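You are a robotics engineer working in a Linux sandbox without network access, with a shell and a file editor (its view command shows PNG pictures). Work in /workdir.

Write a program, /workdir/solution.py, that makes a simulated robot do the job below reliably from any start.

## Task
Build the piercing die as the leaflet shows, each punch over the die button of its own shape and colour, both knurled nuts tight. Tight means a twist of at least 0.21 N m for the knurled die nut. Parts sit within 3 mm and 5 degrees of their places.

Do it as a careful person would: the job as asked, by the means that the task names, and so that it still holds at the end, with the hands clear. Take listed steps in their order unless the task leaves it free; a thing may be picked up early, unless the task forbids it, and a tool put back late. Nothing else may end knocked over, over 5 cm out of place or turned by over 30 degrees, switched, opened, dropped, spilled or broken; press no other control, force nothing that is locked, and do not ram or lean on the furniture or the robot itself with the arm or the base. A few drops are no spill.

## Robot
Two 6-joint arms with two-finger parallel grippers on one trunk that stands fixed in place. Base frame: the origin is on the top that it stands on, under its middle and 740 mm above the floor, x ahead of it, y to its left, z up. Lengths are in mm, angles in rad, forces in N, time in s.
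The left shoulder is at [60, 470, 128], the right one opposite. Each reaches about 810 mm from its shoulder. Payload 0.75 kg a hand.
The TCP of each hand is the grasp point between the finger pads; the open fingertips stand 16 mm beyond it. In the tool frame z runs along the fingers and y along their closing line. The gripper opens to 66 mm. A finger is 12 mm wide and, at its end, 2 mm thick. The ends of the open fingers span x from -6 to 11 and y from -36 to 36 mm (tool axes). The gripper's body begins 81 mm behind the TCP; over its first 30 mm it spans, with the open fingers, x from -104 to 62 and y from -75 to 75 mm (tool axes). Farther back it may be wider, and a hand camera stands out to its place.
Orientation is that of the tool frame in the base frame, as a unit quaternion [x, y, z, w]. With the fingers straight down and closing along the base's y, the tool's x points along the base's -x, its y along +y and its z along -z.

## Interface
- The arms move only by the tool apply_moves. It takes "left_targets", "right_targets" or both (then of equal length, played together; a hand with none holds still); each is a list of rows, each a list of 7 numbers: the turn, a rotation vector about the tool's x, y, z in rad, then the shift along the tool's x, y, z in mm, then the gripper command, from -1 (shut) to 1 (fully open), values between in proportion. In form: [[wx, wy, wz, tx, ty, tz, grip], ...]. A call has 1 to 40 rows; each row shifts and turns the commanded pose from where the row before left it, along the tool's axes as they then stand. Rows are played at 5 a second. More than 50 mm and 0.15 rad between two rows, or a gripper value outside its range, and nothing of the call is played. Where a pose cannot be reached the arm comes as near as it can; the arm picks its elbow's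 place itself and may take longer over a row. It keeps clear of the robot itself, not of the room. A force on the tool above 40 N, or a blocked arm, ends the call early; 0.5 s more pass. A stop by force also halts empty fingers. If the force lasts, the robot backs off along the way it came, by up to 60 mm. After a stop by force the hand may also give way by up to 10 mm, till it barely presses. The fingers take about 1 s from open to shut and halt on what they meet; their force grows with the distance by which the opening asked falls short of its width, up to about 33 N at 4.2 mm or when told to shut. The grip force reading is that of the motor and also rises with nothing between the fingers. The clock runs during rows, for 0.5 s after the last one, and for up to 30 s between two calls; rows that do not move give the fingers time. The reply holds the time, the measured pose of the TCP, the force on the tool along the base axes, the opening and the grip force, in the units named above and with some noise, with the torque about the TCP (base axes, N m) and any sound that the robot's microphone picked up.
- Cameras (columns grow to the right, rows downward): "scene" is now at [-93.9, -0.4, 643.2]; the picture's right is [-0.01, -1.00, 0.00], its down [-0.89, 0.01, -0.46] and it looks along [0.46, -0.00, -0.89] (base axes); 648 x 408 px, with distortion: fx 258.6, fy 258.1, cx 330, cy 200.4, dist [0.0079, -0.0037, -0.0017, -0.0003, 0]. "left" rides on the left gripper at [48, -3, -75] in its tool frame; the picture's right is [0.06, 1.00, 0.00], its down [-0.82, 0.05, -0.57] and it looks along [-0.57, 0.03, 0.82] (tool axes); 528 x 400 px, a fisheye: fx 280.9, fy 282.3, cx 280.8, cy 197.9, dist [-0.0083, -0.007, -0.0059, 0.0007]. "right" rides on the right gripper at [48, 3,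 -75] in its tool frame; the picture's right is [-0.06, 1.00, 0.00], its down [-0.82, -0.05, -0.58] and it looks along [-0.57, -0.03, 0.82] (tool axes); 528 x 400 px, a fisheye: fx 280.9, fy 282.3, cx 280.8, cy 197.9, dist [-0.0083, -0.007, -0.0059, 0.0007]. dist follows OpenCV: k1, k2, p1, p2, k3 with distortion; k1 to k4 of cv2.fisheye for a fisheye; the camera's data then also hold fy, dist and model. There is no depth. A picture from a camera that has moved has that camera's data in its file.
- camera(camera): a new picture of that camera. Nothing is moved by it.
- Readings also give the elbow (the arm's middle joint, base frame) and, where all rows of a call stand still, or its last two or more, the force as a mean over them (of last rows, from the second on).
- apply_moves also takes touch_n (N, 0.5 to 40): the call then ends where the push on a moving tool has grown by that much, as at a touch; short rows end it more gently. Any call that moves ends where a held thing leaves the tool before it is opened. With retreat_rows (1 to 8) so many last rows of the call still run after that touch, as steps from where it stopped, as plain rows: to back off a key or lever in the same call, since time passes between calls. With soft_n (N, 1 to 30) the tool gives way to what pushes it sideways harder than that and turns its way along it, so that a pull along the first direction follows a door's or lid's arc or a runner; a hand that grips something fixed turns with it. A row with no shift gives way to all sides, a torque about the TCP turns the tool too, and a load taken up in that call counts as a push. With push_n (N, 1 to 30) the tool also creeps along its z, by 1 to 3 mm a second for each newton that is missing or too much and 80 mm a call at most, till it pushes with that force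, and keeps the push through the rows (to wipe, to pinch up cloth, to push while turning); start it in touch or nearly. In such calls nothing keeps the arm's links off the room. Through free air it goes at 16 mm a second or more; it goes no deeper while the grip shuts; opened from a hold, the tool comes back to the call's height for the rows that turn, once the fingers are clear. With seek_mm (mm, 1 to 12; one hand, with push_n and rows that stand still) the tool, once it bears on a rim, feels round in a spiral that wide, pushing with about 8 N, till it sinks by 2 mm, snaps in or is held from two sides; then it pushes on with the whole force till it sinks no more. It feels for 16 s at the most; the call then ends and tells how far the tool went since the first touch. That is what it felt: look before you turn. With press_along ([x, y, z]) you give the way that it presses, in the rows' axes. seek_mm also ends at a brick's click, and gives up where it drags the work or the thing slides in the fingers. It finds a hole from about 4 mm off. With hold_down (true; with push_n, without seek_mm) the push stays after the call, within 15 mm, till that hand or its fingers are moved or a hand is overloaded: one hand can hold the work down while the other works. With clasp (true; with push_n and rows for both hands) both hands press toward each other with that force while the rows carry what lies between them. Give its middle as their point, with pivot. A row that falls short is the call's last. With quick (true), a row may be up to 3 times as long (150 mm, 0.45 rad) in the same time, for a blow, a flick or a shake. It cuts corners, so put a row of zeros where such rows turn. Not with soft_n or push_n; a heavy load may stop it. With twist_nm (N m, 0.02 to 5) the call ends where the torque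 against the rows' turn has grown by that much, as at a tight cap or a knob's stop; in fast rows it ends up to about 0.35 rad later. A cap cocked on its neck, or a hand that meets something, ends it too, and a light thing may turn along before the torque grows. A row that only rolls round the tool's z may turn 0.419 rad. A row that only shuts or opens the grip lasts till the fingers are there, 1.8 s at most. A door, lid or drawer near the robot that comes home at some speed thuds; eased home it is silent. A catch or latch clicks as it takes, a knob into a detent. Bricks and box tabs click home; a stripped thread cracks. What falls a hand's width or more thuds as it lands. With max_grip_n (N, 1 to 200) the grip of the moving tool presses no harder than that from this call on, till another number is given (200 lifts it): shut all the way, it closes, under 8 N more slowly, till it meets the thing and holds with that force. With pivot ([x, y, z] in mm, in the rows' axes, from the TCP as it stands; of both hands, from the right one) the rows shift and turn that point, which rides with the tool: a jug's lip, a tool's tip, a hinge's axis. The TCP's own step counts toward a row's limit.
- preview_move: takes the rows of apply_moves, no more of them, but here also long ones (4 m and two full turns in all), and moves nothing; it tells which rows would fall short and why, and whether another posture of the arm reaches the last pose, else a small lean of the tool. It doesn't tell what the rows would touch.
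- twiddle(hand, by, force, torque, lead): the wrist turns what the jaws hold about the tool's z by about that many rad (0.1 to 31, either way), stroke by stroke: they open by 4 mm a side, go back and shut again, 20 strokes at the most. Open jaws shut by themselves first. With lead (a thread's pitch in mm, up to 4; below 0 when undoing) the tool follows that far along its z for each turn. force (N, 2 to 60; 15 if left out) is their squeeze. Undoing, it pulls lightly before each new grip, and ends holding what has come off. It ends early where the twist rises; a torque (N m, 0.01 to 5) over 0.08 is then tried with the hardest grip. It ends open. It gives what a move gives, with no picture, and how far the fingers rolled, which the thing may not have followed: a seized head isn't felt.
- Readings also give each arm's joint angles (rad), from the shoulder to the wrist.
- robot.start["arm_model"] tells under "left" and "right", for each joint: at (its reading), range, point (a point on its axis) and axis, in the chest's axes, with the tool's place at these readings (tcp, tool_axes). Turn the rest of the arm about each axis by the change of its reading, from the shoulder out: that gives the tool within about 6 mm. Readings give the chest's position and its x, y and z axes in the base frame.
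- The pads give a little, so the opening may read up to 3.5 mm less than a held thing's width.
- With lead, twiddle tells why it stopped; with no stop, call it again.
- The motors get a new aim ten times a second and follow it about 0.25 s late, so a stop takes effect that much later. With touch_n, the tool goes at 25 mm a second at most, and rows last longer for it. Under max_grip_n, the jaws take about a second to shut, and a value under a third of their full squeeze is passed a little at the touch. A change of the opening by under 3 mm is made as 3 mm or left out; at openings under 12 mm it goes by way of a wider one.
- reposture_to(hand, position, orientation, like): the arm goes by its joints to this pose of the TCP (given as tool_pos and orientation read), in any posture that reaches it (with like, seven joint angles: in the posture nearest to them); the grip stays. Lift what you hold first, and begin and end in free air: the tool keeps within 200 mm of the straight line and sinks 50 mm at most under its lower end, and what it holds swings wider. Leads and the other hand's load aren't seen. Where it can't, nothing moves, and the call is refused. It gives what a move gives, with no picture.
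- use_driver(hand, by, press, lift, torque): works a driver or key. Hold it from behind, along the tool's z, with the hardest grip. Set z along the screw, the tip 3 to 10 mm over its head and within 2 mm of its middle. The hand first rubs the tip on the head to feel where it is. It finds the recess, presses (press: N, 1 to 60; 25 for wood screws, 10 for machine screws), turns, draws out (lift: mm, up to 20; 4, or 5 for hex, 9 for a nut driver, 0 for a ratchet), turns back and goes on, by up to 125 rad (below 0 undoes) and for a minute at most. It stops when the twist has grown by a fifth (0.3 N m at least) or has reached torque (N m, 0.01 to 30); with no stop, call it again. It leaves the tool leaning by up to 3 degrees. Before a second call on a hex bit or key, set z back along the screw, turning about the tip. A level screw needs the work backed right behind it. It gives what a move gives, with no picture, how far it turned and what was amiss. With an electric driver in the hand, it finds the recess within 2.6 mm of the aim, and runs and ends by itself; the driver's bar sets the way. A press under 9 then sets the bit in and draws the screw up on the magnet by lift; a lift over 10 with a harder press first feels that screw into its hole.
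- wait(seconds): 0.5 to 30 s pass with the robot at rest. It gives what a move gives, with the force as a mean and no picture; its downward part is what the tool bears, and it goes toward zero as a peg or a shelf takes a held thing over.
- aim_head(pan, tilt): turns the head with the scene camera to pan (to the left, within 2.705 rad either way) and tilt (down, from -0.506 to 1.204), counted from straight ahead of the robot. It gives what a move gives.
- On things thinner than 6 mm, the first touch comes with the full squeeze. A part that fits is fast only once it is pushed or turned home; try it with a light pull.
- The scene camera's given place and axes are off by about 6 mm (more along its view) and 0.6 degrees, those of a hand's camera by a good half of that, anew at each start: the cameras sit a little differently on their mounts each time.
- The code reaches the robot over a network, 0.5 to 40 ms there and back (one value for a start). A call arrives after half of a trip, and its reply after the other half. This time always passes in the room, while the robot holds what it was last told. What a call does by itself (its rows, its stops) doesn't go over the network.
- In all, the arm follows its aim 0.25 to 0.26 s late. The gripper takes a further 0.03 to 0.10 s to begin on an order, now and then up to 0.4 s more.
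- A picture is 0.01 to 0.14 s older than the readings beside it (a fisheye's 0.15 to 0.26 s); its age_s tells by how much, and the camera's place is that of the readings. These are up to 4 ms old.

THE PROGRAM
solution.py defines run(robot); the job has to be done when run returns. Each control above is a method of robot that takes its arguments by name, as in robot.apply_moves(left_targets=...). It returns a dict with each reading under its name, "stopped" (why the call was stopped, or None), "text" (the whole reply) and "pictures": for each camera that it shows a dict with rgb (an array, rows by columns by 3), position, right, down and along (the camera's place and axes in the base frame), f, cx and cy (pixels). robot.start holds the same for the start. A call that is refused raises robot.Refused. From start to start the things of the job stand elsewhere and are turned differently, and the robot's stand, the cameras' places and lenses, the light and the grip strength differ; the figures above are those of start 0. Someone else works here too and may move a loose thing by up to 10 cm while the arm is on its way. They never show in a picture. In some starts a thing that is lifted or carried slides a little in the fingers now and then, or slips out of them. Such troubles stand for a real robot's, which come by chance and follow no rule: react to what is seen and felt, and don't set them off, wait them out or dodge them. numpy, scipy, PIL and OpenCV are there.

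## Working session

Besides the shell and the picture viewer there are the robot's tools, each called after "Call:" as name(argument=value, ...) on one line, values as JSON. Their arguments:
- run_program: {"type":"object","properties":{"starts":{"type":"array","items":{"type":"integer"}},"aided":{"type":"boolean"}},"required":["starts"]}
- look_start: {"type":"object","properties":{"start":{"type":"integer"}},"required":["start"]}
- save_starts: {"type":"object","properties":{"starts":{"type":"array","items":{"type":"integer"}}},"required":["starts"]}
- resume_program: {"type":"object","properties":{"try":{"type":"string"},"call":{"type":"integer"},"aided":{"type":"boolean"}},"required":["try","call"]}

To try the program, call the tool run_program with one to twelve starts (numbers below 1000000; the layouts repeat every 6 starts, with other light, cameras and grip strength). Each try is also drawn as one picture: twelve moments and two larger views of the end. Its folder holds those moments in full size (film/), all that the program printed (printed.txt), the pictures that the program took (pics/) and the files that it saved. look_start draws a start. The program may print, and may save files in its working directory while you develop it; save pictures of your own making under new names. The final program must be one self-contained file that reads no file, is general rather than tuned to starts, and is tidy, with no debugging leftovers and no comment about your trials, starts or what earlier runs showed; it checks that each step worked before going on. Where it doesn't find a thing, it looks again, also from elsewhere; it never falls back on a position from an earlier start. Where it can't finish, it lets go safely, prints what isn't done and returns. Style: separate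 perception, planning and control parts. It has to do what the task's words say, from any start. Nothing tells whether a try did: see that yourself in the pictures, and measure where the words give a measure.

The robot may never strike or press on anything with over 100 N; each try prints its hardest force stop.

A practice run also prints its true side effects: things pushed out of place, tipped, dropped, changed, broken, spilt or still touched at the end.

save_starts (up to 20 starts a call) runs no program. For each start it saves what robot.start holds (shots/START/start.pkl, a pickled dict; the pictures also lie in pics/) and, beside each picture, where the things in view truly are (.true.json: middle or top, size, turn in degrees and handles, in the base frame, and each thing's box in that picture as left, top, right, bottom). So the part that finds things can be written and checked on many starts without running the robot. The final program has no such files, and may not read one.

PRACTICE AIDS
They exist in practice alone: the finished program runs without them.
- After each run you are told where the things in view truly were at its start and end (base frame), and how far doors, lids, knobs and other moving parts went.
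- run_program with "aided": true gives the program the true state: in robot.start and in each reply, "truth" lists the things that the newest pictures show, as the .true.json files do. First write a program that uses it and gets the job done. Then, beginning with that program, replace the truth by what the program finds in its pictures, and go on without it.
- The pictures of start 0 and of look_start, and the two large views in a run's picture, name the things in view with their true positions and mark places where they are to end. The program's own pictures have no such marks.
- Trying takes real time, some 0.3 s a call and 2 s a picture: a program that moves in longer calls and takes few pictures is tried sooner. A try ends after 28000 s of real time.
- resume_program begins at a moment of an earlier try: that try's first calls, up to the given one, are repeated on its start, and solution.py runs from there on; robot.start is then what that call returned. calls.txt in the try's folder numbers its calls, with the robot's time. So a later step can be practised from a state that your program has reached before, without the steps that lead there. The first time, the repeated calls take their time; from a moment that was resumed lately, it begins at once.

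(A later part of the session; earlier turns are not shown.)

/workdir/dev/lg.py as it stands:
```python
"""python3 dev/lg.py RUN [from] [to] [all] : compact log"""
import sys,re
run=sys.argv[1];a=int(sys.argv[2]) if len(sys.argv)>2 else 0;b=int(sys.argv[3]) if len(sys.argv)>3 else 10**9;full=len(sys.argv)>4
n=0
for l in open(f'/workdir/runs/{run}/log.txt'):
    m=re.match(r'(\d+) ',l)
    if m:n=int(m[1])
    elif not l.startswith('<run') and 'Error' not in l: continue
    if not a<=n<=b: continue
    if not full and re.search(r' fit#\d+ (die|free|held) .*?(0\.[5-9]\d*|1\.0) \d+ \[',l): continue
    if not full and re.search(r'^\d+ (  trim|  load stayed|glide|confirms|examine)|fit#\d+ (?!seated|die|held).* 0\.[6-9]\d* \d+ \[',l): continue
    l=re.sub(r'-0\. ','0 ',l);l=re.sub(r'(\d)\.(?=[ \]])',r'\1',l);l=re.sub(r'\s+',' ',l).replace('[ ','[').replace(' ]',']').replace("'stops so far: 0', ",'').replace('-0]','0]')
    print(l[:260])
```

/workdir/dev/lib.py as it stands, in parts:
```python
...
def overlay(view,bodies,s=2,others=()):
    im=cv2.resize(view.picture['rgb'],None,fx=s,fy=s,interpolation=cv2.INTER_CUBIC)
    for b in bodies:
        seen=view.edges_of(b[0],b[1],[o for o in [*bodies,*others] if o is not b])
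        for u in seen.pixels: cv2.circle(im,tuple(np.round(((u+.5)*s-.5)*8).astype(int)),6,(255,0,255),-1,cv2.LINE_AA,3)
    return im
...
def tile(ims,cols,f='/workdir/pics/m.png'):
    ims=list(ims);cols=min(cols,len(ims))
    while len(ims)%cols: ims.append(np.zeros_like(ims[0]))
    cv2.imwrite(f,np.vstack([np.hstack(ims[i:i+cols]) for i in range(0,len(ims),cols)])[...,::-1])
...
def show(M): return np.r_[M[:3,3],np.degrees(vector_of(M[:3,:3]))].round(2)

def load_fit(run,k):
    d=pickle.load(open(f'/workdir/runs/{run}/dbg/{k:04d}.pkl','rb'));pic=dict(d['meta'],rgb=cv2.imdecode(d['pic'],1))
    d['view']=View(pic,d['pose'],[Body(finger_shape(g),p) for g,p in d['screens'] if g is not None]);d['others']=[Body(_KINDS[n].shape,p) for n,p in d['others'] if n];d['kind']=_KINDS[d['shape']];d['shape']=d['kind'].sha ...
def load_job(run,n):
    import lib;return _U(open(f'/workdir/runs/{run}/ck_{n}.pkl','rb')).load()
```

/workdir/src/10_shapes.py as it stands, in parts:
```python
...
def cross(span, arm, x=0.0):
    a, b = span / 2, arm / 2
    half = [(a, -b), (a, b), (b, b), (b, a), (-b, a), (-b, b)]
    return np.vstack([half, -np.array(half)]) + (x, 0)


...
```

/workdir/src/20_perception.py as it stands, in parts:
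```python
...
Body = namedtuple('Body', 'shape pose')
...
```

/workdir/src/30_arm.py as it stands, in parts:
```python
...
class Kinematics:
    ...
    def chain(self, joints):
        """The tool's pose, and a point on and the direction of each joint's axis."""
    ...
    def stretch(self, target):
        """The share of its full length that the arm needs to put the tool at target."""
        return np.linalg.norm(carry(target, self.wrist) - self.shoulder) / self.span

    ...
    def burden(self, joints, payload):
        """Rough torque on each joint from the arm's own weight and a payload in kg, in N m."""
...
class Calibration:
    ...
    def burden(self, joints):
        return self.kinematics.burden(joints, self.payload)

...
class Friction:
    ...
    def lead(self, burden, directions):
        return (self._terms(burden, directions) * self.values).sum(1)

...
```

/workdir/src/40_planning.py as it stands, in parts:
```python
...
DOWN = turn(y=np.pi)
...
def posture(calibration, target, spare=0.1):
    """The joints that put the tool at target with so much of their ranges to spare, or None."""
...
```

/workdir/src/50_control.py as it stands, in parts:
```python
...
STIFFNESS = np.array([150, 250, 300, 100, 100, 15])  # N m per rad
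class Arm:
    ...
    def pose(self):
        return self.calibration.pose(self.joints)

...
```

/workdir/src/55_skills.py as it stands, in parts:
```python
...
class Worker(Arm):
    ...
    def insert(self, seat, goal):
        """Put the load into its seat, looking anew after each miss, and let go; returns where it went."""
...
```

```bash
cd /workdir && for r in runs/02[1-6]*; do [ -f $r/log.txt ] || continue; awk -v R=$(basename $r) '/ leg /{leg=$0} / grasp /{g=$0} /load (SWUNG|WIDE)/{ if (leg ~ /plate|stripper|shoe/) {print R, $0; print "      ", leg}}' $r/log.txt; done | cut -c1-200
```

```text
021_start10 569   load WIDE [0.28, 0.33, 0.36, 0.83] [  0.2   0.   -1.5  -0.  -32.9   0.3]
       550 leg stripper left final 0.1 [  38.   294.2   18.     0.     0.  -116.9]
021_start10 1215   load SWUNG [0.57, 0.59, 0.71] [-0.  -0.   0.1 -0.   0.6  0. ]
       1109 leg top shoe right final 1.1 [ 245.9 -257.2   19.2    8.8   -7.3  100.2]
021_start11 554   load SWUNG [0.72, 0.74, 0.84] [ 0.1  0.1 -0.1  0.  -0.6  0.1]
       533 leg stripper left final 0.8 [ 46.5 194.1  19.   -6.6  -8.5 -75.4]
021_start11 810   load SWUNG [0.25, 0.33, 0.52] [  0.1   0.1  -1.7  -0.  -16.4  -0.2]
       789 leg punch plate right final 0.0 [ 158.6 -296.7   18.2    0.    -0.   105.2]
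021_start11 817   load SWUNG [0.5, 0.54, 0.72] [ 0.1  0.   0.8 -0.  -3.7  0. ]
       789 leg punch plate right final 0.0 [ 158.6 -296.7   18.2    0.    -0.   105.2]
025_start17 712   load SWUNG [0.29, 0.35, 0.76] [  0.    0.1  -0.6  -0.  -12.4   0.2]
       693 leg punch plate right final 0.6 [ 151.7 -304.9   18.2   -0.     0.   104.4]
026_start19 867   load WIDE [0.22, 0.26, 0.35, 0.7] [  0.1  -0.1  -0.9  -0.  -33.5   0.2]
       846 leg punch plate left final 0.4 [165.  298.2  18.2  -0.   -0.  -90.6]
026_start21 849   load SWUNG [0.27, 0.35, 0.75] [  0.    0.   -0.7   0.  -14.7  -0.2]
       828 leg punch plate right final 0.2 [ 151.8 -278.5   18.2   -0.     0.    91.3]
026_start22 1041   load SWUNG [0.24, 0.29, 0.57] [ 0.   0.1  1.3 -0.   7.8 -0.2]
       967 leg punch plate right final 0.8 [ 118.4 -227.3   19.2    8.7   -7.3  100. ]
026_start22 1085   load SWUNG [0.42, 0.44, 0.7] [-0.4  0.2  0.9 -0.1 -6.1  0.3]
       1068 leg punch plate left final 0.0 [166.2  50.9 112.3  -0.   -0.  -89.6]
026_start22 1102   load SWUNG [0.58, 0.68, 0.79] [ 0.3 -0.  -1.4 -0.1  0.2  0.1]
       1068 leg punch plate left final 0.0 [166.2  50.9 112.3  -0.   -0.  -89.6]
026_start22 1438   load SWUNG [0.24, 0.5, 0.63] [ 0.  -0.1 -2.9 -0.1  0.6  0.1]
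       1416 leg top shoe right final 1.0 [ 237.4 -263.8   19.2   -6.7   -8.4  -77. ]
```

```bash
cd /workdir && for r in runs/0*; do [ -f $r/log.txt ] || continue; case $r in runs/02[2-46]*) continue;; esac; grep -n "SETBACK" $r/log.txt | sed "s|^[0-9]*:|$(basename $r) |" ; done | cut -c1-150; ls runs | awk -F_ '{print $1}' | uniq -c | tr '\n' ' '; cat dev/x_drop.py
```

```text
016_start0 323 SETBACK the cross button does not go in
016_start2 307 SETBACK the left arm was stopped: out of reach
016_start2 325 SETBACK the left arm was stopped: out of reach
018_start0 269 SETBACK the right arm was stopped: stopped in row 6 (right hand): the held thing left the tool; the commanded pose is now the measured 
018_start0 995 SETBACK the left arm was stopped: out of reach
018_start0 1005 SETBACK the left arm was stopped: out of reach
018_start0 1016 SETBACK the left arm was stopped: out of reach
018_start0 1026 SETBACK the left arm was stopped: out of reach
018_start0 1036 SETBACK the left arm was stopped: out of reach
018_start1 999 SETBACK the diamond punch has slipped
018_start2 435 SETBACK the cross button is not where it was
018_start3 1197 SETBACK the cross punch does not go in
018_start4 834 SETBACK the stripper does not go in
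018_start5 707 SETBACK the spring has slipped
018_start5 1226 SETBACK the diamond punch does not go in
018_start5 1647 SETBACK the top shoe does not go in
019_start7 724 SETBACK the punch plate has slid too far in the fingers
019_start7 1184 SETBACK the cross punch has slid too far in the fingers
019_start7 1571 SETBACK the top shoe does not go in
019_start7 1789 SETBACK the left arm was stopped: out of reach
019_start7 2055 SETBACK the right arm was stopped: out of reach
019_start7 2058 SETBACK no arm gets to the nut
019_start7 2061 SETBACK no arm gets to the nut
019_start7 2064 SETBACK no arm gets to the nut
019_start7 2067 SETBACK no arm gets to the nut
019_start7 2070 SETBACK no arm gets to the nut
019_start7 2073 SETBACK no arm gets to the nut
019_start9 1435 SETBACK the fingers have slipped off the nut
020_start6 932 SETBACK the cross punch is not where it was
020_start6 993 SETBACK the cross punch is nowhere to be seen
020_start6 1305 SETBACK the cross punch does not go in
020_start6 1649 SETBACK the cross punch does not go in
020_start6 1976 SETBACK the cross punch does not go in
020_start6 2326 SETBACK the cross punch does not go in
020_start6 2633 SETBACK the cross punch does not go in
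020_start8 1532 SETBACK the fingers have slipped off the nut
021_start10 569 SETBACK the stripper has slid too far in the fingers
021_start11 1267 SETBACK the nut cannot be taken to its place from where it seems to be
021_start11 1281 SETBACK the nut cannot be taken to its place from where it seems to be
021_start11 1295 SETBACK the nut cannot be taken to its place from where it seems to be
021_start11 1308 SETBACK the nut cannot be taken to its place from where it seems to be
021_start11 1322 SETBACK the nut cannot be taken to its place from where it seems to be
021_start11 1336 SETBACK the nut cannot be taken to its place from where it seems to be
021_start11 1350 SETBACK the nut cannot be taken to its place from where it seems to be
025_start18 485 SETBACK the stripper has slipped out of the fingers
025_start19 383 SETBACK the round button has slid too far in the fingers
025_start19 424 SETBACK the round button has slid too far in the fingers
025_start19 465 SETBACK the round button has slid too far in the fingers
025_start19 506 SETBACK the round button has slid too far in the fingers
025_start19 548 SETBACK the round button has slid too far in the fingers
025_start19 588 SETBACK the round button has slid too far in the fingers
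025_start19 630 SETBACK the round button has slid too far in the fingers
025_start20 954 SETBACK the round punch has slipped out of the fingers
      1 002       1 003       1 004       2 005       1 006       1 008       1 009       1 010       1 011       1 012       1 013       1 014       1 015       2 016       2 017       6 018       2 019       2 020       2 021       1 022       2 023       2 024       4 025       4 026 _DROPPED=set();_RNG=np.random.default_rng(int.from_bytes(_os.urandom(2),'big'))
_P_DROP={'pillar':.1,'button':.2,'stripper':.1,'spring':.5,'plate':.2,'punch':.45,'shoe':.2,'nut':.5}
_ONLY=globals().get('_ONLY')
_follow=Arm.follow;_reach=Worker.reach;_IN=[False]
def _reach2(self,target):
    _IN[0]=True
    try: return _reach(self,target)
    finally: _IN[0]=False
def _follow2(self,poses):
    t=self.load
    if _IN[0] and t and id(t) not in _DROPPED and (not _ONLY or any(o in t.kind.name for o in _ONLY)):
        _DROPPED.add(id(t));k=int(_RNG.integers(2,7))
        if _RNG.random()>_P_DROP[t.kind.name.split()[-1]]: return _follow(self,poses)
        _follow(self,poses[:k])
        trace('SABOTAGE',t.kind.name,k,show(t.pose))
        self.robot.apply_moves(**{self.side+'_targets':[[0,0,0,0,0,0,min(1,2*(self.gap+6)/66-1)]]*3})
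        self._play([self.aim]*3)
    _follow(self,poses)
Arm.follow=_follow2;Worker.reach=_reach2
_find=Job.find
def _find2(self,thing):
    key={'pillar':'die pillar','spring':'pillar spring','nut':'nut','stripper':'stripper','punch plate':'punch plate','top shoe':'shoe'}.get(thing.kind.name) or thing.kind.name.replace(' b',' die b').replace(' p',' piercing p')
    self.scene()
    trace('TRUE',[(t['centre'],t['yaw'],t['tilt']) for t in _SPY[0].truth or () if key in t['name']],'die',show(self.world.die))
    _find(self,thing)
    trace('FOUND',thing.kind.name,thing.middle.round(),round(tilt(thing.pose)/DEG),show(thing.pose))
Job.find=_find2
```

```bash
cd /workdir && python3 dev/lg.py 025_start20 925 1010 | cut -c1-200 | head -40; echo; python3 dev/lg.py 018_start1 975 1010 | cut -c1-200 | head -20; ls runs/018_start1 | head; grep -n -i "diamond" runs/018_start1/*.txt | tail -4 | cut -c1-300
```

```text
926 HOME? [1.4 -1 0.3 0 0.1 0.2] 
931 fit#146 seated punch plate 0.63 232 [-1.1 -0.7 -0.1 0 0 -0.1] 
931 CHECKPOINT fitting the round punch robot 1073s real 1287s 
934 leg round punch left final 0.0 [235.5 239.5 63 0 0 -60.6] 
948 grasp [-0.79 0.11 -0.17] [0.1 0.1 -0.2] lead [-5 -31 1 0 1 1] F [8 -13 -3] 
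950 gap 20.7 
953 lost aim ['stops so far: 1, the hardest at 40 N', 'stopped in row 2 (left hand): the held thing left the tool; the commanded pose is now the measured one'] 
954 rebase ['stops so far: 1, the hardest at 40 N'] [0 0.1 0 -0.1 0 0.1] 
954 SETBACK the round punch has slipped out of the fingers 
957 CHECKPOINT fitting the round punch robot 1104s real 1315s 
961 search round punch 
966 fit#153 berth round punch 0.57 96 [-1.2 5.8 6.7 -0.4 0 0] 
967 leg round punch left final 0.0 [233.4 245 69.7 0 0 -75.6] 
971 fit#154 round punch 0.58 96 [1.2 0.1 -0.3 0 0 0] 
973 fit#155 round punch 0.51 103 [-0.7 -0.2 -0.3 0 0 0] 
977 fit#156 round punch 0.48 107 [-0.2 -0.1 -0.7 -0.1 0 0] 
981 grasp [-0.27 -0.08 -0.36] [0.3 0.4 0.5] lead [1 -33 0 -5 0 -2] F [5 -9 -7] 
983 gap 20.5 
984 load SWUNG [0.45, 0.45, 0.57] [0.1 -0.5 -1.9 0 5.6 0] 
992 load SWUNG [0.36, 0.36, 0.53] [0.1 -0.3 1.4 0 -8.3 0] 

987 grasp [-0.16 0.07 0.21] [0.2 -0.2 -0.2] lead [0 -26 -4 19 -5 -8] F [0 10 -6] 
989 gap 20.5 
999 fit#167 held diamond punch 0.39 195 [0 0 0 0 0 -1.2] 
999 SETBACK the diamond punch has slipped 
1003 fit#168 held diamond punch 0.41 192 [0 0 0 0 0 0.6] 
calls.txt
ck_1019.pkl
ck_1083.pkl
ck_1158.pkl
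ck_1455.pkl
ck_147.pkl
ck_217.pkl
ck_303.pkl
ck_410.pkl
ck_491.pkl
runs/018_start1/log.txt:772:1078 fit#183 held diamond punch 0.78 56 [ 0.1  0.2  0.   0.  -0.  -0.1]
runs/018_start1/log.txt:776:1083 fit#186 seated diamond punch 0.84 108 [-0.  -0.2  0.1  0.5 -0.2  0. ]
runs/018_start1/log.txt:777:1083 TRUTH diamond piercing punch [140.0, 49.0, 64.0] [39.0, 89.0] 90.0 0
runs/018_start1/printed.txt:1:the diamond punch has slipped
```

```bash
cd /workdir && grep -n "SABOTAGE\|SETBACK\|TRUE\|FOUND\|lost aim" runs/026_start2[23]/log.txt | cut -d: -f1,3- | sed 's|runs/026_||; s|/log.txt||' | cut -c1-230
```

```text
start22:549 SABOTAGE stripper 6 [  29.3  297.9  104.4    0.4    0.7 -117.9]
start22:551 SETBACK the stripper has slipped out of the fingers
start22:558 TRUE [([16.0, 286.0, 5.0], -113.0, 0)] die [164.3  48.3   0.    0.   -0.  -89.4]
start22:563 FOUND stripper [ 18. 282.   5.] 0 [  18.3  281.9   -0.     0.     0.  -112.6]
start22:649 SABOTAGE spring 5 [ -2.4 128.9 103.    0.4  -0.1   0. ]
start22:651 SETBACK the spring has slipped out of the fingers
start22:659 TRUE [([51.0, 151.0, 23.0], -59.0, 0), ([5.0, 169.0, 14.0], -16.0, 90)] die [164.3  48.3   0.    0.   -0.  -89.4]
start22:664 FOUND spring [  8. 167.  14.] 90 [  2.2 144.9  13.5 -58.   75.8  58. ]
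start22:684 SABOTAGE spring 3 [ 53.4 149.9  55.4   0.    0.1   0.6]
start22:686 SETBACK the spring has slipped out of the fingers
start22:693 TRUE [([125.0, 224.0, 14.0], 17.0, 90), ([-31.0, 177.0, 14.0], 168.0, 90)] die [164.3  48.3   0.    0.   -0.  -89.4]
start22:698 FOUND spring [-28. 172.  13.] 90 [-32.1 150.   13.5 -61.5  73.9  61.5]
start22:701 TRUE [([125.0, 224.0, 14.0], 17.0, 90), ([-31.0, 177.0, 14.0], 168.0, 90)] die [164.3  48.3   0.    0.   -0.  -89.4]
start22:705 FOUND spring [127. 222.  13.] 90 [120.1 243.9  13.5  56.1  76.7 -56.1]
start22:1053 lost aim ['stopped in row 4 (right hand): the held thing left the tool; the commanded pose is now the measured one']
start22:1054 SETBACK the punch plate has slipped out of the fingers
start22:1061 TRUE [([162.0, 56.0, 117.0], -89.0, 7)] die [164.3  48.3   0.    0.   -0.  -89.4]
start22:1067 FOUND punch plate [166.  54. 117.] 0 [166.1  54.3  94.1   0.    0.  -89.6]
start22:1400 SABOTAGE top shoe 3 [ 236.7 -263.3   50.9   -0.9    0.7  100.9]
start22:1402 SETBACK the top shoe has slipped out of the fingers
start22:1409 TRUE [([231.0, -262.0, 17.0], -78.0, 0)] die [164.3  48.3   0.    0.   -0.  -89.4]
start22:1415 FOUND top shoe [ 237. -263.   16.] 0 [ 237.3 -263.3   -0.     0.    -0.   102.8]
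start22:1439 lost aim ['stops so far: 1, the hardest at 40 N', 'stopped in row 2 (right hand): the force on the tool passed its limit at 40 N (the readings are from after the stop); the commanded pose is now the measured one']
start22:1440 SETBACK the right arm was stopped: stopped in row 2 (right hand): the force on the tool passed its limit at 40 N (the readings are from after the stop); the commanded pose is now the measured one
start22:1443 lost aim ['stops so far: 2, the hardest at 40 N', 'stopped in row 6 (right hand): the force on the tool passed its limit at 40 N (the readings are from after the stop); the commanded pose is now the measured one']
start22:1446 lost aim ['stops so far: 3, the hardest at 40 N', 'stopped in row 7 (right hand): the force on the tool passed its limit at 40 N (the readings are from after the stop); the commanded pose is now the measured one']
start22:1449 lost aim ['stops so far: 4, the hardest at 40 N', 'stopped in row 5 (right hand): the force on the tool passed its limit at 40 N (the readings are from after the stop); the commanded pose is now the measured one']
start22:1468 TRUE [([233.0, 6.0, 17.0], 89.0, 0)] die [164.3  48.3   0.    0.   -0.  -89.4]
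start22:1473 FOUND top shoe [238.   5.  16.] 0 [238.    4.5  -0.    0.   -0.   90.1]
start22:1473 SETBACK the top shoe cannot be taken to its place from where it seems to be
start22:1480 TRUE [([233.0, 6.0, 17.0], 89.0, 0)] die [164.3  48.3   0.    0.   -0.  -89.4]
start22:1484 FOUND top shoe [238.   5.  16.] 0 [238.    4.5  -0.    0.    0.   90.2]
start22:1484 SETBACK the top shoe cannot be taken to its place from where it seems to be
start22:1491 TRUE [([233.0, 6.0, 17.0], 89.0, 0)] die [164.3  48.3   0.    0.   -0.  -89.4]
start22:1495 FOUND top shoe [238.   4.  16.] 0 [238.1   4.4  -0.    0.   -0.   90. ]
start22:1495 SETBACK the top shoe cannot be taken to its place from where it seems to be
start22:1502 TRUE [([233.0, 6.0, 17.0], 89.0, 0)] die [164.3  48.3   0.    0.   -0.  -89.4]
start22:1506 FOUND top shoe [238.   5.  16.] 0 [238.1   4.5  -0.    0.    0.   90.1]
start22:1506 SETBACK the top shoe cannot be taken to its place from where it seems to be
start22:1513 TRUE [([233.0, 6.0, 17.0], 89.0, 0)] die [164.3  48.3   0.    0.   -0.  -89.4]
start22:1517 FOUND top shoe [238.   4.  16.] 0 [238.1   4.3   0.    0.   -0.   90.1]
start22:1517 SETBACK the top shoe cannot be taken to its place from where it seems to be
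start23:507 lost aim ['stops so far: 1, the hardest at 40 N', 'stopped in row 4 (left hand): the force on the tool passed its limit at 40 N (the readings are from after the stop); the commanded pose is now the measured one']
start23:999 SABOTAGE cross punch 6 [242.9 145.2  91.7   0.7   0.2  89.1]
start23:1001 SETBACK the cross punch has slipped out of the fingers
start23:1008 TRUE [([237.0, 167.0, 42.0], 90.0, 90)] die [161.5 -44.7   0.    0.   -0.  -89.8]
start23:1061 FOUND cross punch [227. 146.  30.] 0 [226.9 146.1   5.    0.    0.   89.1]
start23:1068 SETBACK the cross punch is not where it was
start23:1075 TRUE [([237.0, 167.0, 42.0], 90.0, 90)] die [161.5 -44.7   0.    0.   -0.  -89.8]
start23:1119 FOUND cross punch [236. 162.  30.] 0 [235.7 161.7   5.    0.    0.   89.1]
start23:1124 SETBACK the cross punch is not where it was
start23:1131 TRUE [([237.0, 167.0, 42.0], 90.0, 90)] die [161.5 -44.7   0.    0.   -0.  -89.8]
start23:1168 FOUND cross punch [236. 162.  30.] 0 [235.6 161.8   5.    0.    0.   89.1]
start23:1173 SETBACK the cross punch is not where it was
start23:1180 TRUE [([237.0, 167.0, 42.0], 90.0, 90)] die [161.5 -44.7   0.    0.   -0.  -89.8]
start23:1194 FOUND cross punch [224. 157.  30.] 0 [223.9 157.4   5.    0.    0.   89.1]
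start23:1199 SETBACK the cross punch is not where it was
start23:1206 TRUE [([237.0, 167.0, 42.0], 90.0, 90)] die [161.5 -44.7   0.    0.   -0.  -89.8]
start23:1226 FOUND cross punch [236. 153.  30.] 0 [235.6 152.6   5.    0.    0.   89.1]
start23:1231 SETBACK the cross punch is not where it was
start23:1238 TRUE [([237.0, 167.0, 42.0], 90.0, 90)] die [161.5 -44.7   0.    0.   -0.  -89.8]
start23:1290 FOUND cross punch [225. 160.  30.] 0 [225.2 159.8   5.1   0.    0.   89.1]
start23:1297 SETBACK the cross punch is not where it was
```

```bash
cd /workdir && python3 dev/lg.py 026_start22 1380 1470 all | cut -c1-220; sed -n '1437,1452p' runs/026_start22/calls.txt | cut -c1-200; python3 dev/lg.py 026_start23 495 512 | cut -c1-200
```

```text
1381 fit#241 top shoe 0.72 290 [-2.6 6 -1 0 0.1 -0.3] 
1382 leg top shoe right final 0.9 [234.4 -261.7 19.2 8.7 -7.3 100] 
1384 fit#242 top shoe 0.71 287 [0 0 -1 0 0.1 -0.1] 
1386 fit#243 top shoe 0.69 291 [0.1 0.1 -0.9 0 0 0.1] 
1390 fit#244 top shoe 0.68 295 [0 -0.1 -0.6 -0.1 -0.1 0.2] 
1394 grasp [-0.1 0 -0.12] [-0.2 -0.1 0.2] lead [2 -29 1 -3 -4 2] F [10 8 -5] 
1396 gap 39.7 
1397 load stayed [0.65, 0.6, 0.65] [0.6 -0.4 0 0 0 -0.1] 
1397 fit#245 held top shoe 0.65 295 [0.2 0.7 0 0 0 -0.1] 
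1400 SABOTAGE top shoe 3 [236.7 -263.3 50.9 -0.9 0.7 100.9] 
1402 SETBACK the top shoe has slipped out of the fingers 
1405 CHECKPOINT fitting the top shoe robot 1692s real 2103s 
1409 TRUE [([231.0, -262.0, 17.0], -78.0, 0)] die [164.3 48.3 0 0 0 -89.4] 
1410 search top shoe [240 -269 16] t0 m0.76 q0.85; [229 -216 16] t0 m0.11 q0.35; [252 -325 16] t0 m0.09 q0.29; 
1410 fit#246 search top shoe 0.85 0 [1.5 -8.5 -57.6 -0.1 1.1 1.7] 
1415 fit#247 die 0.0 0 [0 0 0 0 0 0] 
1415 search top shoe [237 -263 16] t0 m0.51 q0.74; [227 -218 16] t0 m0.05 q0.24; [251 -326 16] t0 m0.03 q0.18; 
1415 fit#248 search top shoe 0.74 0 [-1.4 -2.7 -57.6 -0.1 1.1 1.8] 
1415 FOUND top shoe [237 -263 16] 0 [237.3 -263.3 0 0 0 102.8] 
1416 leg top shoe right final 1.0 [237.4 -263.8 19.2 -6.7 -8.4 -77] 
1420 fit#249 top shoe 0.71 290 [0.2 -0.8 -0.8 0.1 0 0] 
1422 fit#250 top shoe 0.72 293 [0.1 -0.6 -0.7 0.1 0 -0.1] 
1426 fit#251 top shoe 0.65 294 [0.3 0.2 -0.2 0.2 -0.1 -0.1] 
1430 grasp [0.16 0.42 -0.48] [0.4 -0.3 -0.3] lead [-6 6 -7 -7 8 -14] F [-3 -2 6] 
1432 gap 39.7 
1433 load stayed [0.62, 0.63, 0.62] [0.5 -0.2 0 0 0 0] 
1433 fit#252 held top shoe 0.62 295 [0 -0.5 0 0 0 0] 
1438 load SWUNG [0.24, 0.5, 0.63] [0 -0.1 -2.9 -0.1 0.6 0.1] 
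1438 fit#253 held top shoe 0.63 295 [0.1 0.1 -2.9 -0.6 -0.1 0.1] 
1438 fit#254 die 0.92 58 [0.7 0 -0.4 0 0 -0.1] 
1438 fit#255 guide punch plate 0.77 24 [-0.9 0 0 0 0 -0.1] 
1439 lost aim ['stops so far: 1, the hardest at 40 N', 'stopped in row 2 (right hand): the force on the tool passed its limit at 40 N (the readings are from after the stop); the commanded pose is now the measured one'] 
1440 rebase ['stops so far: 1, the hardest at 40 N'] [2.7 0.1 10.6 -0.4 1.3 0.1] 
1440 SETBACK the right arm was stopped: stopped in row 2 (right hand): the force on the tool passed its limit at 40 N (the readings are from after the stop); the commanded pose is now the measured one 
1443 lost aim ['stops so far: 2, the hardest at 40 N', 'stopped in row 6 (right hand): the force on the tool passed its limit at 40 N (the readings are from after the stop); the commanded pose is now the measured one'] 
1444 rebase ['stops so far: 2, the hardest at 40 N'] [2.5 1.6 10.9 -0.4 1.4 -0.1] 
1446 lost aim ['stops so far: 3, the hardest at 40 N', 'stopped in row 7 (right hand): the force on the tool passed its limit at 40 N (the readings are from after the stop); the commanded pose is now the measured one'] 
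1447 rebase ['stops so far: 3, the hardest at 40 N'] [0.9 0.3 9.9 -0.3 1.2 0] 
1449 lost aim ['stops so far: 4, the hardest at 40 N', 'stopped in row 5 (right hand): the force on the tool passed its limit at 40 N (the readings are from after the stop); the commanded pose is now the measured one'] 
1450 rebase ['stops so far: 4, the hardest at 40 N'] [1.7 0.8 9.8 -0.3 1.3 -0.1] 
1451 glide -4.0 [-0.1 0.63 59.56] [-0.1 0.1 0.1] lead [-2 -22 2 0 -11 2] F [1 2 0] 
1452 glide -4.0 [0.49 0.85 53.78] [0.2 -0.1 0] lead [-1 -22 -1 0 -5 2] F [2 3 0] 
1453 glide -4.0 [0.07 -0.3 47.09] [0.1 0 0] lead [-1 -22 -4 0 -5 2] F [1 3 0] 
1454 glide -4.0 [0.07 -0.82 40.67] [0.3 -0.1 0] lead [-1 -22 -4 0 -7 2] F [1 3 0] 
1455 glide -4.0 [0.07 -0.99 25.77] [-0.6 0.1 0] lead [-1 -17 -12 2 5 2] F [-2 -9 -5] 
1456 glide -4.0 [0.17 -0.78 19.71] [-0.5 0 0] lead [-1 -21 5 3 -13 2] F [2 3 1] 
1457 glide -4.0 [1.09 -1.38 11.16] [-0.1 -0.1 -0.4] lead [1 -21 -8 5 1 -2] F [-3 -10 -6] 
1458 glide -4.0 [2.08 -1.26 5.61] [0.4 -0.2 -0.4] lead [4 -22 -1 8 -7 -7] F [4 7 1] 
1459 glide -4.0 [2.96 -1.02 2.21] [0.4 -0.1 -0.4] lead [9 -8 -3 7 -4 -5] F [2 -3 2] 
1460 glide -4.0 [3.44 -0.13 0.61] [0.7 -0.2 -0.2] lead [13 -10 4 7 -6 -2] F [5 2 5] 
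1464 CHECKPOINT fitting the top shoe robot 1764s real 2213s 
1468 TRUE [([233.0, 6.0, 17.0], 89.0, 0)] die [164.3 48.3 0 0 0 -89.4] 
1469 search top shoe [240 4 16] t0 m0.46 q0.89; [239 -49 16] t0 m0.07 q0.33; [232 -102 16] t0 m0.02 q0.25; 
1469 fit#256 search top shoe 0.89 0 [12.2 -7 -23.9 -3.8 -19.2 -174.4] 
1437 1736.9 s apply_moves
1438 1736.9 s camera
1439 1738.0 s apply_moves
1440 1738.8 s reposture_to
1441 1740.5 s apply_moves
1442 1741.2 s preview_move
1443 1742.8 s apply_moves
1444 1743.6 s reposture_to
1445 1743.6 s preview_move
1446 1745.5 s apply_moves
1447 1746.2 s reposture_to
1448 1746.3 s preview_move
1449 1747.7 s apply_moves
1450 1748.5 s reposture_to
1451 1749.4 s apply_moves
1452 1750.3 s apply_moves
505 home 10 [0.17 -0.93 0.5] [-0.2 0.1 0.2] lead [-1 17 31 10 2 -3] F [6 -28 17] 
506 home 16 [0.06 -0.93 0.47] [-0.4 0 0.2] lead [-1 36 36 10 4 -3] F [3 -15 21] 
507 lost aim ['stops so far: 1, the hardest at 40 N', 'stopped in row 4 (left hand): the force on the tool passed its limit at 40 N (the readings are from after the stop); the commanded pose is now th
508 rebase ['stops so far: 1, the hardest at 40 N'] [0 0 0 0 0 -0.1] 
508 home 21 [0.07 -1.15 0.25] [-0.5 0 0.2] lead [0 0 0 0 0 -2] F [-2 4 8] 
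511 CHECKPOINT fitting the stripper robot 595s real 649s 
512 leg stripper left final 0.7 [33.6 201 19 -6.6 -8.5 -75.6] 
```

```bash
cd /workdir && ls runs/026_start22 | grep -v "^ck_" ; ls runs/026_start22/film runs/026_start22/pics | head -30; cat dev/fits2.py dev/lib.py
```

```text
calls.txt
dbg
film
film.png
log.txt
pics
printed.txt
solution.py
runs/026_start22/film:
00_0s.png
01_109s.png
02_414s.png
03_687s.png
04_839s.png
05_1113s.png
06_1480s.png
07_1697s.png
08_1769s.png
09_1804s.png
10_1838s.png
11_1855s.png

runs/026_start22/pics:
000_left.json
000_left.png
000_right.json
000_right.png
000_scene.json
000_scene.png
006_scene.json
006_scene.png
011_left.json
011_left.png
013_left.json
013_left.png
015_left.json
015_left.png
016_left.json
"""python3 dev/fits2.py size cols RUN:k,k RUN:k ... -> pics/m.png  (full uncropped-scale window round the thing; prefix r = raw)"""
import sys;sys.path.insert(0,'/workdir/dev')
from lib import *
size=int(sys.argv[1]);ims=[]
for a in sys.argv[3:]:
    run,ks=a.split(':');run=run if '_' in run else '018_start'+run
    for k in ks.split(','):
        d=load_fit(run,int(k));ims.append(put(crop(d['view'],Body(d['shape'],d['fit']),d['others'],size,25),f"{run[-1]}:{k} {d['tag']} {d['q']:.2f}"))
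tile(ims,int(sys.argv[2]))
"""dev helper: loads all src modules into one namespace"""
import glob as _g, pickle, sys, time
for _f in sorted(_g.glob('/workdir/src/*.py')): exec(compile(open(_f).read(),_f,'exec'))
exec(open('/workdir/dev/hooks.py').read());RESUME=STOP_AT=None
np.set_printoptions(precision=2,suppress=True,linewidth=200)
def overlay(view,bodies,s=2,others=()):
    im=cv2.resize(view.picture['rgb'],None,fx=s,fy=s,interpolation=cv2.INTER_CUBIC)
    for b in bodies:
        seen=view.edges_of(b[0],b[1],[o for o in [*bodies,*others] if o is not b])
        for u in seen.pixels: cv2.circle(im,tuple(np.round(((u+.5)*s-.5)*8).astype(int)),6,(255,0,255),-1,cv2.LINE_AA,3)
    return im
def crop(view,body,others=(),size=260,margin=12,extra=()):
    lo,hi=body[0].bounds;c=np.array([[x,y,z] for x in(lo[0],hi[0]) for y in(lo[1],hi[1]) for z in(lo[2],hi[2])])
    uv=np.clip(view.project(carry(body[1],c)),0,(527,399) if view.image.shape[1]==528 else (647,407));m=(uv.min(0)+uv.max(0))/2;r=(uv.max(0)-uv.min(0)).max()/2+margin;s=size/(2*r)
    im=cv2.warpAffine(view.picture['rgb'],np.array([[s,0,size/2-s*m[0]],[0,s,size/2-s*m[1]]]),(size,size),flags=cv2.INTER_CUBIC)
    for b,col in [(body,(255,0,255))]+[(e,(0,255,255)) for e in extra]:
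        for u in view.edges_of(b[0],b[1],[o for o in (*others,body) if o is not b and o[1] is not b[1]]).pixels: cv2.circle(im,tuple(np.round(((u-m)*s+size/2)*8).astype(int)),6,col,-1,cv2.LINE_AA,3)
    return im
def tile(ims,cols,f='/workdir/pics/m.png'):
    ims=list(ims);cols=min(cols,len(ims))
    while len(ims)%cols: ims.append(np.zeros_like(ims[0]))
    cv2.imwrite(f,np.vstack([np.hstack(ims[i:i+cols]) for i in range(0,len(ims),cols)])[...,::-1])
def put(im,t,y=12): cv2.putText(im,t,(3,y),0,.42,(0,0,0),3);cv2.putText(im,t,(3,y),0,.42,(255,255,0),1);return im
def rtool(r,h): return frame(quaternion_rotation(r[h+'_orientation']),r[h+'_tool_pos'])
def show(M): return np.r_[M[:3,3],np.degrees(vector_of(M[:3,:3]))].round(2)

def load_fit(run,k):
    d=pickle.load(open(f'/workdir/runs/{run}/dbg/{k:04d}.pkl','rb'));pic=dict(d['meta'],rgb=cv2.imdecode(d['pic'],1))
    d['view']=View(pic,d['pose'],[Body(finger_shape(g),p) for g,p in d['screens'] if g is not None]);d['others']=[Body(_KINDS[n].shape,p) for n,p in d['others'] if n];d['kind']=_KINDS[d['shape']];d['shape']=d['kind'].shape;return d
def load_job(run,n):
    import lib;return _U(open(f'/workdir/runs/{run}/ck_{n}.pkl','rb')).load()
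```

```bash
cd /workdir && ls runs/026_start22/pics | grep png | tail -22 | tr '\n' ' '; cat > /tmp/v.py <<'E'
import sys;sys.path.insert(0,'/workdir/dev')
from lib import *
ims=[]
for k in (252,253):
    d=load_fit('026_start22',k);ims.append(overlay(d['view'],[Body(d['shape'],d['fit'])],1,d['others']));print(show(d['fit']),show(d['screens'][0][1]@DOWN))
tile(ims,2)
job=load_job('026_start22',1405)
a=job.arms['right'];d=load_fit('026_start22',253);tool=d['screens'][0][1]
j=posture(a.calibration,tool);print(j,a.kinematics.stretch(tool),a.kinematics.limits.T)
for t in job.world.things: print(t.kind.name,show(t.pose))
E
python3 /tmp/v.py
```

```text
775_left.png 779_left.png 798_right.png 801_right.png 805_right.png 812_right.png 816_right.png 821_right.png 864_right.png 869_right.png 876_left.png 878_left.png 882_left.png 890_left.png 894_left.png 915_right.png 917_right.png 921_right.png 929_right.png 934_right.png 939_right.png 979_right.png [ 237.32 -264.83   -0.21   -0.04   -0.3   102.53] [ 237.36 -264.63   18.54   -6.23   -8.2   -77.29]
[210.18  49.54 127.57  -0.67  -0.99 -88.81] [209.84  49.48 149.24   7.25  -7.25  90.91]
[ 1.28  0.56  1.04  0.05  1.38 -0.29] 0.9161830108730296 [[-3.05 -1.82  0.03 -3.05 -1.83 -3.05]
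 [ 3.05  1.22  3.11  3.05  2.2   3.05]]
pillar [164.91 -36.39   4.     0.    -0.   -88.76]
pillar [163.62 133.63   4.     0.    -0.   -82.03]
round button [163.97  82.33  12.     0.    -0.   -89.39]
diamond button [164.33  48.33  12.     0.    -0.     0.61]
cross button [164.69  14.33  12.     0.    -0.     0.61]
stripper [164.33  48.33  35.     0.    -0.   -89.39]
spring [163.8  133.7   22.    -0.    -0.   120.61]
spring [164.63 -36.19  22.    -0.    -0.   135.61]
punch plate [164.58  49.55  67.     0.    -0.   -89.53]
round punch [164.34  83.67  39.    -0.    -0.    75.34]
diamond punch [164.47  49.83  39.    -0.    -0.    90.51]
cross punch [164.86  15.55  39.    -0.    -0.    90.47]
top shoe [ 238.98 -260.56   57.58   -0.89   -0.84  100.93]
nut [ -3.46 -95.18   0.     0.     0.     0.01]
nut [ -22.56 -178.52   -0.     -0.     -0.     -0.  ]
```

View /workdir/pics/m.png

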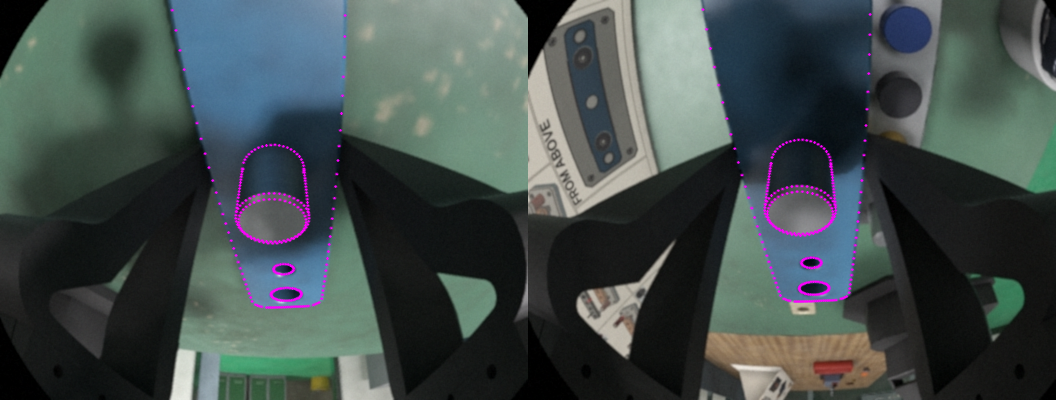

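```bash
cd /workdir && cat > /tmp/v.py <<'E'
import sys;sys.path.insert(0,'/workdir/dev')
from lib import *
job=load_job('026_start22',1405)
a=job.arms['right'];d=load_fit('026_start22',253);tool=d['screens'][0][1]
a.calibration.payload=0.3
print(a.friction.values*1e3)
def amp(tool):
    j=posture(a.calibration,tool);pose,pts,ax=a.kinematics.chain(j)
    J=np.vstack([np.cross(ax,pose[:3,3]-pts).T/1000,ax.T]);W=np.linalg.inv(J.T)[:3]
    b=a.calibration.burden(j);band=(a.friction.lead(b,np.ones(6))-a.friction.lead(b,np.zeros(6)))*STIFFNESS
    print(j.round(2),'stretch',round(a.kinematics.stretch(tool),2),'band Nm',band.round(2),'worst',max(np.linalg.norm(W@(band*np.array(s))) for s in product((-1,1),repeat=6)).round(1));print(W.round(1))
amp(tool);amp(load_fit('026_start22',252)['screens'][0][1])
E
python3 /tmp/v.py; grep -h "force on the tool" runs/0*/log.txt | wc -l;  grep -B1 "lost aim.*force on the tool" runs/0[12]*/log.txt | grep -v "^--" | cut -c1-130
```

```text
[[ -1.16   0.     4.51   0.  ]
 [-24.94  -3.82  23.92   2.75]
 [ -7.91  -7.33   6.86   3.05]
 [  4.08   9.88   3.79   0.  ]
 [  0.13  -6.87   5.12   0.  ]
 [ -3.23   0.     4.74   0.  ]]
[ 1.28  0.56  1.04  0.05  1.38 -0.29] stretch 0.92 band Nm [0.68 8.8  3.25 0.38 0.51 0.07] worst 65.3
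[[-1.9  1.2 -2.1  0.3  0.9 -1.9]
 [ 0.6  4.2 -7.1 -0.1  2.9  0.7]
 [-0.  -0.1 -3.2 -0.   3.3  0.1]]
[ 0.97  0.05  2.3  -0.15  0.9   2.44] stretch 0.5 band Nm [0.68 5.12 1.57 0.38 0.51 0.07] worst 23.8
[[-2.9  1.5 -2.1 -0.4  0.2 -2.7]
 [ 2.   2.2 -3.   0.4  1.   1.6]
 [ 0.  -2.7 -1.1  0.4  3.7 -0.7]]
17
runs/014_start3/log.txt-197    truth [160.0, 34.0, 22.0] [12.0, 32.0] -180.0 0
runs/014_start3/log.txt:198 lost aim ['stops so far: 1, the hardest at 42 N', 'stopped in row 3 (left hand): the force on the tool
runs/014_start3/log.txt-251    truth [160.0, 0.0, 22.0] [12.0, 32.0] -180.0 0
runs/014_start3/log.txt:252 lost aim ['stops so far: 2, the hardest at 42 N', 'stopped in row 4 (left hand): the force on the tool
runs/014_start3/log.txt-307    truth [160.0, -35.0, 25.0] [14.0, 37.0] 0.0 6
runs/014_start3/log.txt:308 lost aim ['stops so far: 3, the hardest at 46 N', 'stopped in row 3 (left hand): the force on the tool
runs/016_start0/log.txt-214 home 20 [0.54 0.19 1.46] [0.  0.1 0.1] lead [ 2 45 22 15 -3  0] F [-1  3 28]
runs/016_start0/log.txt:215 lost aim ['stops so far: 1, the hardest at 40 N', 'stopped in row 4 (right hand): the force on the too
runs/016_start2/log.txt-291 home 24 [0.16 1.22 1.76] [0.3 0.1 0.1] lead [-5 44 20  8  4 -4] F [  1 -10  25]
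runs/016_start2/log.txt:292 lost aim ['stops so far: 1, the hardest at 40 N', 'stopped in row 3 (left hand): the force on the tool
runs/018_start0/log.txt-638 home 21 [-0.6  -0.14  0.67] [0.1 0.2 0.1] lead [ 0 33 32 -4  7  5] F [ 1  4 24]
runs/018_start0/log.txt:639 lost aim ['stops so far: 1, the hardest at 40 N', 'stopped in row 4 (right hand): the force on the too
runs/018_start0/log.txt-640 home 25 [-0.5  -0.09  0.47] [0.1 0.2 0.1] lead [0 0 0 0 0 0] F [ 0 -3  7]
runs/018_start0/log.txt:641 lost aim ['stops so far: 2, the hardest at 40 N', 'stopped in row 4 (right hand): the force on the too
runs/018_start2/log.txt-421 home 25 [0.67 0.06 0.46] [0.2 0.  0.2] lead [  2  42  39  10 -14  -8] F [ 1 -2 32]
runs/018_start2/log.txt:422 lost aim ['stops so far: 1, the hardest at 40 N', 'stopped in row 3 (left hand): the force on the tool
runs/020_start6/log.txt-459 home 21 [-0.03 -0.82  0.58] [-0.1  0.1  0. ] lead [ 0 48 29 13  7 -3] F [ 2 20 30]
runs/020_start6/log.txt:460 lost aim ['stops so far: 1, the hardest at 40 N', 'stopped in row 2 (right hand): the force on the too
runs/025_start18/log.txt-458 home 29 [ 0.58 -0.94  2.03] [ 0.1 -0.2 -0.1] lead [ 0 75 18 20 18 -1] F [ 3 16 35]
runs/025_start18/log.txt:459 lost aim ['stops so far: 1, the hardest at 40 N', 'stopped in row 4 (right hand): the force on the to
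runs/025_start20/log.txt-466 home 25 [-0.2  -1.03  0.62] [-0.5 -0.1 -0.1] lead [-2 46 20 16 15 -8] F [  3 -16  31]
runs/025_start20/log.txt:467 lost aim ['stops so far: 1, the hardest at 40 N', 'stopped in row 4 (left hand): the force on the too
runs/026_start22/log.txt-1438 fit#255 guide punch plate 0.77 24 [-0.9  0.   0.  -0.  -0.  -0.1]
runs/026_start22/log.txt:1439 lost aim ['stops so far: 1, the hardest at 40 N', 'stopped in row 2 (right hand): the force on the t
runs/026_start22/log.txt-1440 SETBACK the right arm was stopped: stopped in row 2 (right hand): the force on the tool passed its l
runs/026_start22/log.txt:1443 lost aim ['stops so far: 2, the hardest at 40 N', 'stopped in row 6 (right hand): the force on the t
runs/026_start22/log.txt-1444 rebase ['stops so far: 2, the hardest at 40 N'] [ 2.5  1.6 10.9 -0.4  1.4 -0.1]
runs/026_start22/log.txt:1446 lost aim ['stops so far: 3, the hardest at 40 N', 'stopped in row 7 (right hand): the force on the t
runs/026_start22/log.txt-1447 rebase ['stops so far: 3, the hardest at 40 N'] [ 0.9  0.3  9.9 -0.3  1.2  0. ]
runs/026_start22/log.txt:1449 lost aim ['stops so far: 4, the hardest at 40 N', 'stopped in row 5 (right hand): the force on the t
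runs/026_start23/log.txt-506 home 16 [ 0.06 -0.93  0.47] [-0.4  0.   0.2] lead [-1 36 36 10  4 -3] F [  3 -15  21]
runs/026_start23/log.txt:507 lost aim ['stops so far: 1, the hardest at 40 N', 'stopped in row 4 (left hand): the force on the too
```

```bash
cd /workdir && cat > /tmp/f.py <<'E'
import re,glob,numpy as np
for f in sorted(glob.glob('runs/02[0156]_*/log.txt')):
    leg='';best={}
    for l in open(f):
        m=re.match(r'\d+ leg (.*?) (left|right)',l)
        if m: leg=m[1]+' '+m[2][0]
        m=re.match(r'\d+ +(trim|lined|grasp|glide -4|down|sunk).* lead \[(.*?)\] F \[(.*?)\]',l)
        if m:
            F=np.array(m[3].split(),float);n=np.linalg.norm(F)
            if n>best.get(leg,(0,))[0]: best[leg]=(n,m[1],' '.join(m[2].split()),F)
    print(f[5:16],*(f'{k} {v[0]:.0f} {v[1]} [{v[2]}] {v[3]};' for k,v in sorted(best.items(),key=lambda kv:-kv[1][0])[:2]))
E
python3 /tmp/f.py
```

```text
020_start6/ diamond button r 29 glide -4 [-1 -46 16 13 -10 -8] [ 3. 29. -1.]; diamond punch r 28 glide -4 [-3 -53 8 0 -7 0] [ 4. 28.  3.];
020_start8/ pillar l 36 glide -4 [-3 -49 -5 12 5 -2] [  6. -35.  -4.]; punch plate r 29 glide -4 [-4 -62 -5 16 -5 -5] [ 6. 28. -6.];
021_start10 top shoe r 39 glide -4 [-3 -82 -14 20 6 -11] [ 7. 38. -8.]; punch plate r 31 glide -4 [-4 -72 2 20 -9 -14] [ 5. 30. -6.];
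021_start11 pillar l 35 glide -4 [1 -54 7 7 -9 1] [  7. -34.   0.]; stripper l 27 glide -4 [-6 -59 13 14 -9 -18] [  6. -26.  -6.];
025_start17 pillar l 29 sunk [1 -3 -5 11 -2 -2] [-5. 28. -6.]; diamond punch l 29 glide -4 [-1 -46 10 13 -1 -2] [  6. -28.   2.];
025_start18 diamond punch r 28 glide -4 [-1 -49 -1 0 -5 0] [ 2. 28.  3.]; cross punch r 28 glide -4 [-4 -54 4 5 -6 -2] [ 3. 28.  1.];
025_start19 pillar r 28 trim [-2 -22 19 11 -16 -4] [ -5. -27.  -6.]; round button r 21 glide -4 [4 16 8 15 -16 -10] [ 5.  1. 20.];
025_start20 top shoe r 32 glide -4 [0 -75 1 -1 -8 12] [ 7. 30. -7.]; pillar l 30 glide -4 [-1 -62 5 15 -12 -1] [  5. -30.  -2.];
026_start19 punch plate l 25 glide -4 [-3 -67 3 14 2 0] [  6. -24.  -3.]; pillar r 25 trim [1 -15 -1 10 -10 -3] [ -3. -24.  -5.];
026_start21 punch plate r 33 glide -4 [-4 -68 -3 14 2 -7] [ 7. 32. -6.]; top shoe r 28 glide -4 [-6 -71 2 19 -8 -8] [ 6. 27. -6.];
026_start22 punch plate r 35 glide -4 [-4 -43 -36 17 20 -4] [ -5. -22. -27.]; cross punch l 26 down [1 0 42 10 -15 -3] [  2. -16.  21.];
026_start23 diamond button l 32 glide -4 [1 -42 15 10 -14 -2] [  7. -31.  -2.]; pillar l 31 trim [0 -10 10 7 -17 4] [-3. 30. -7.];
```

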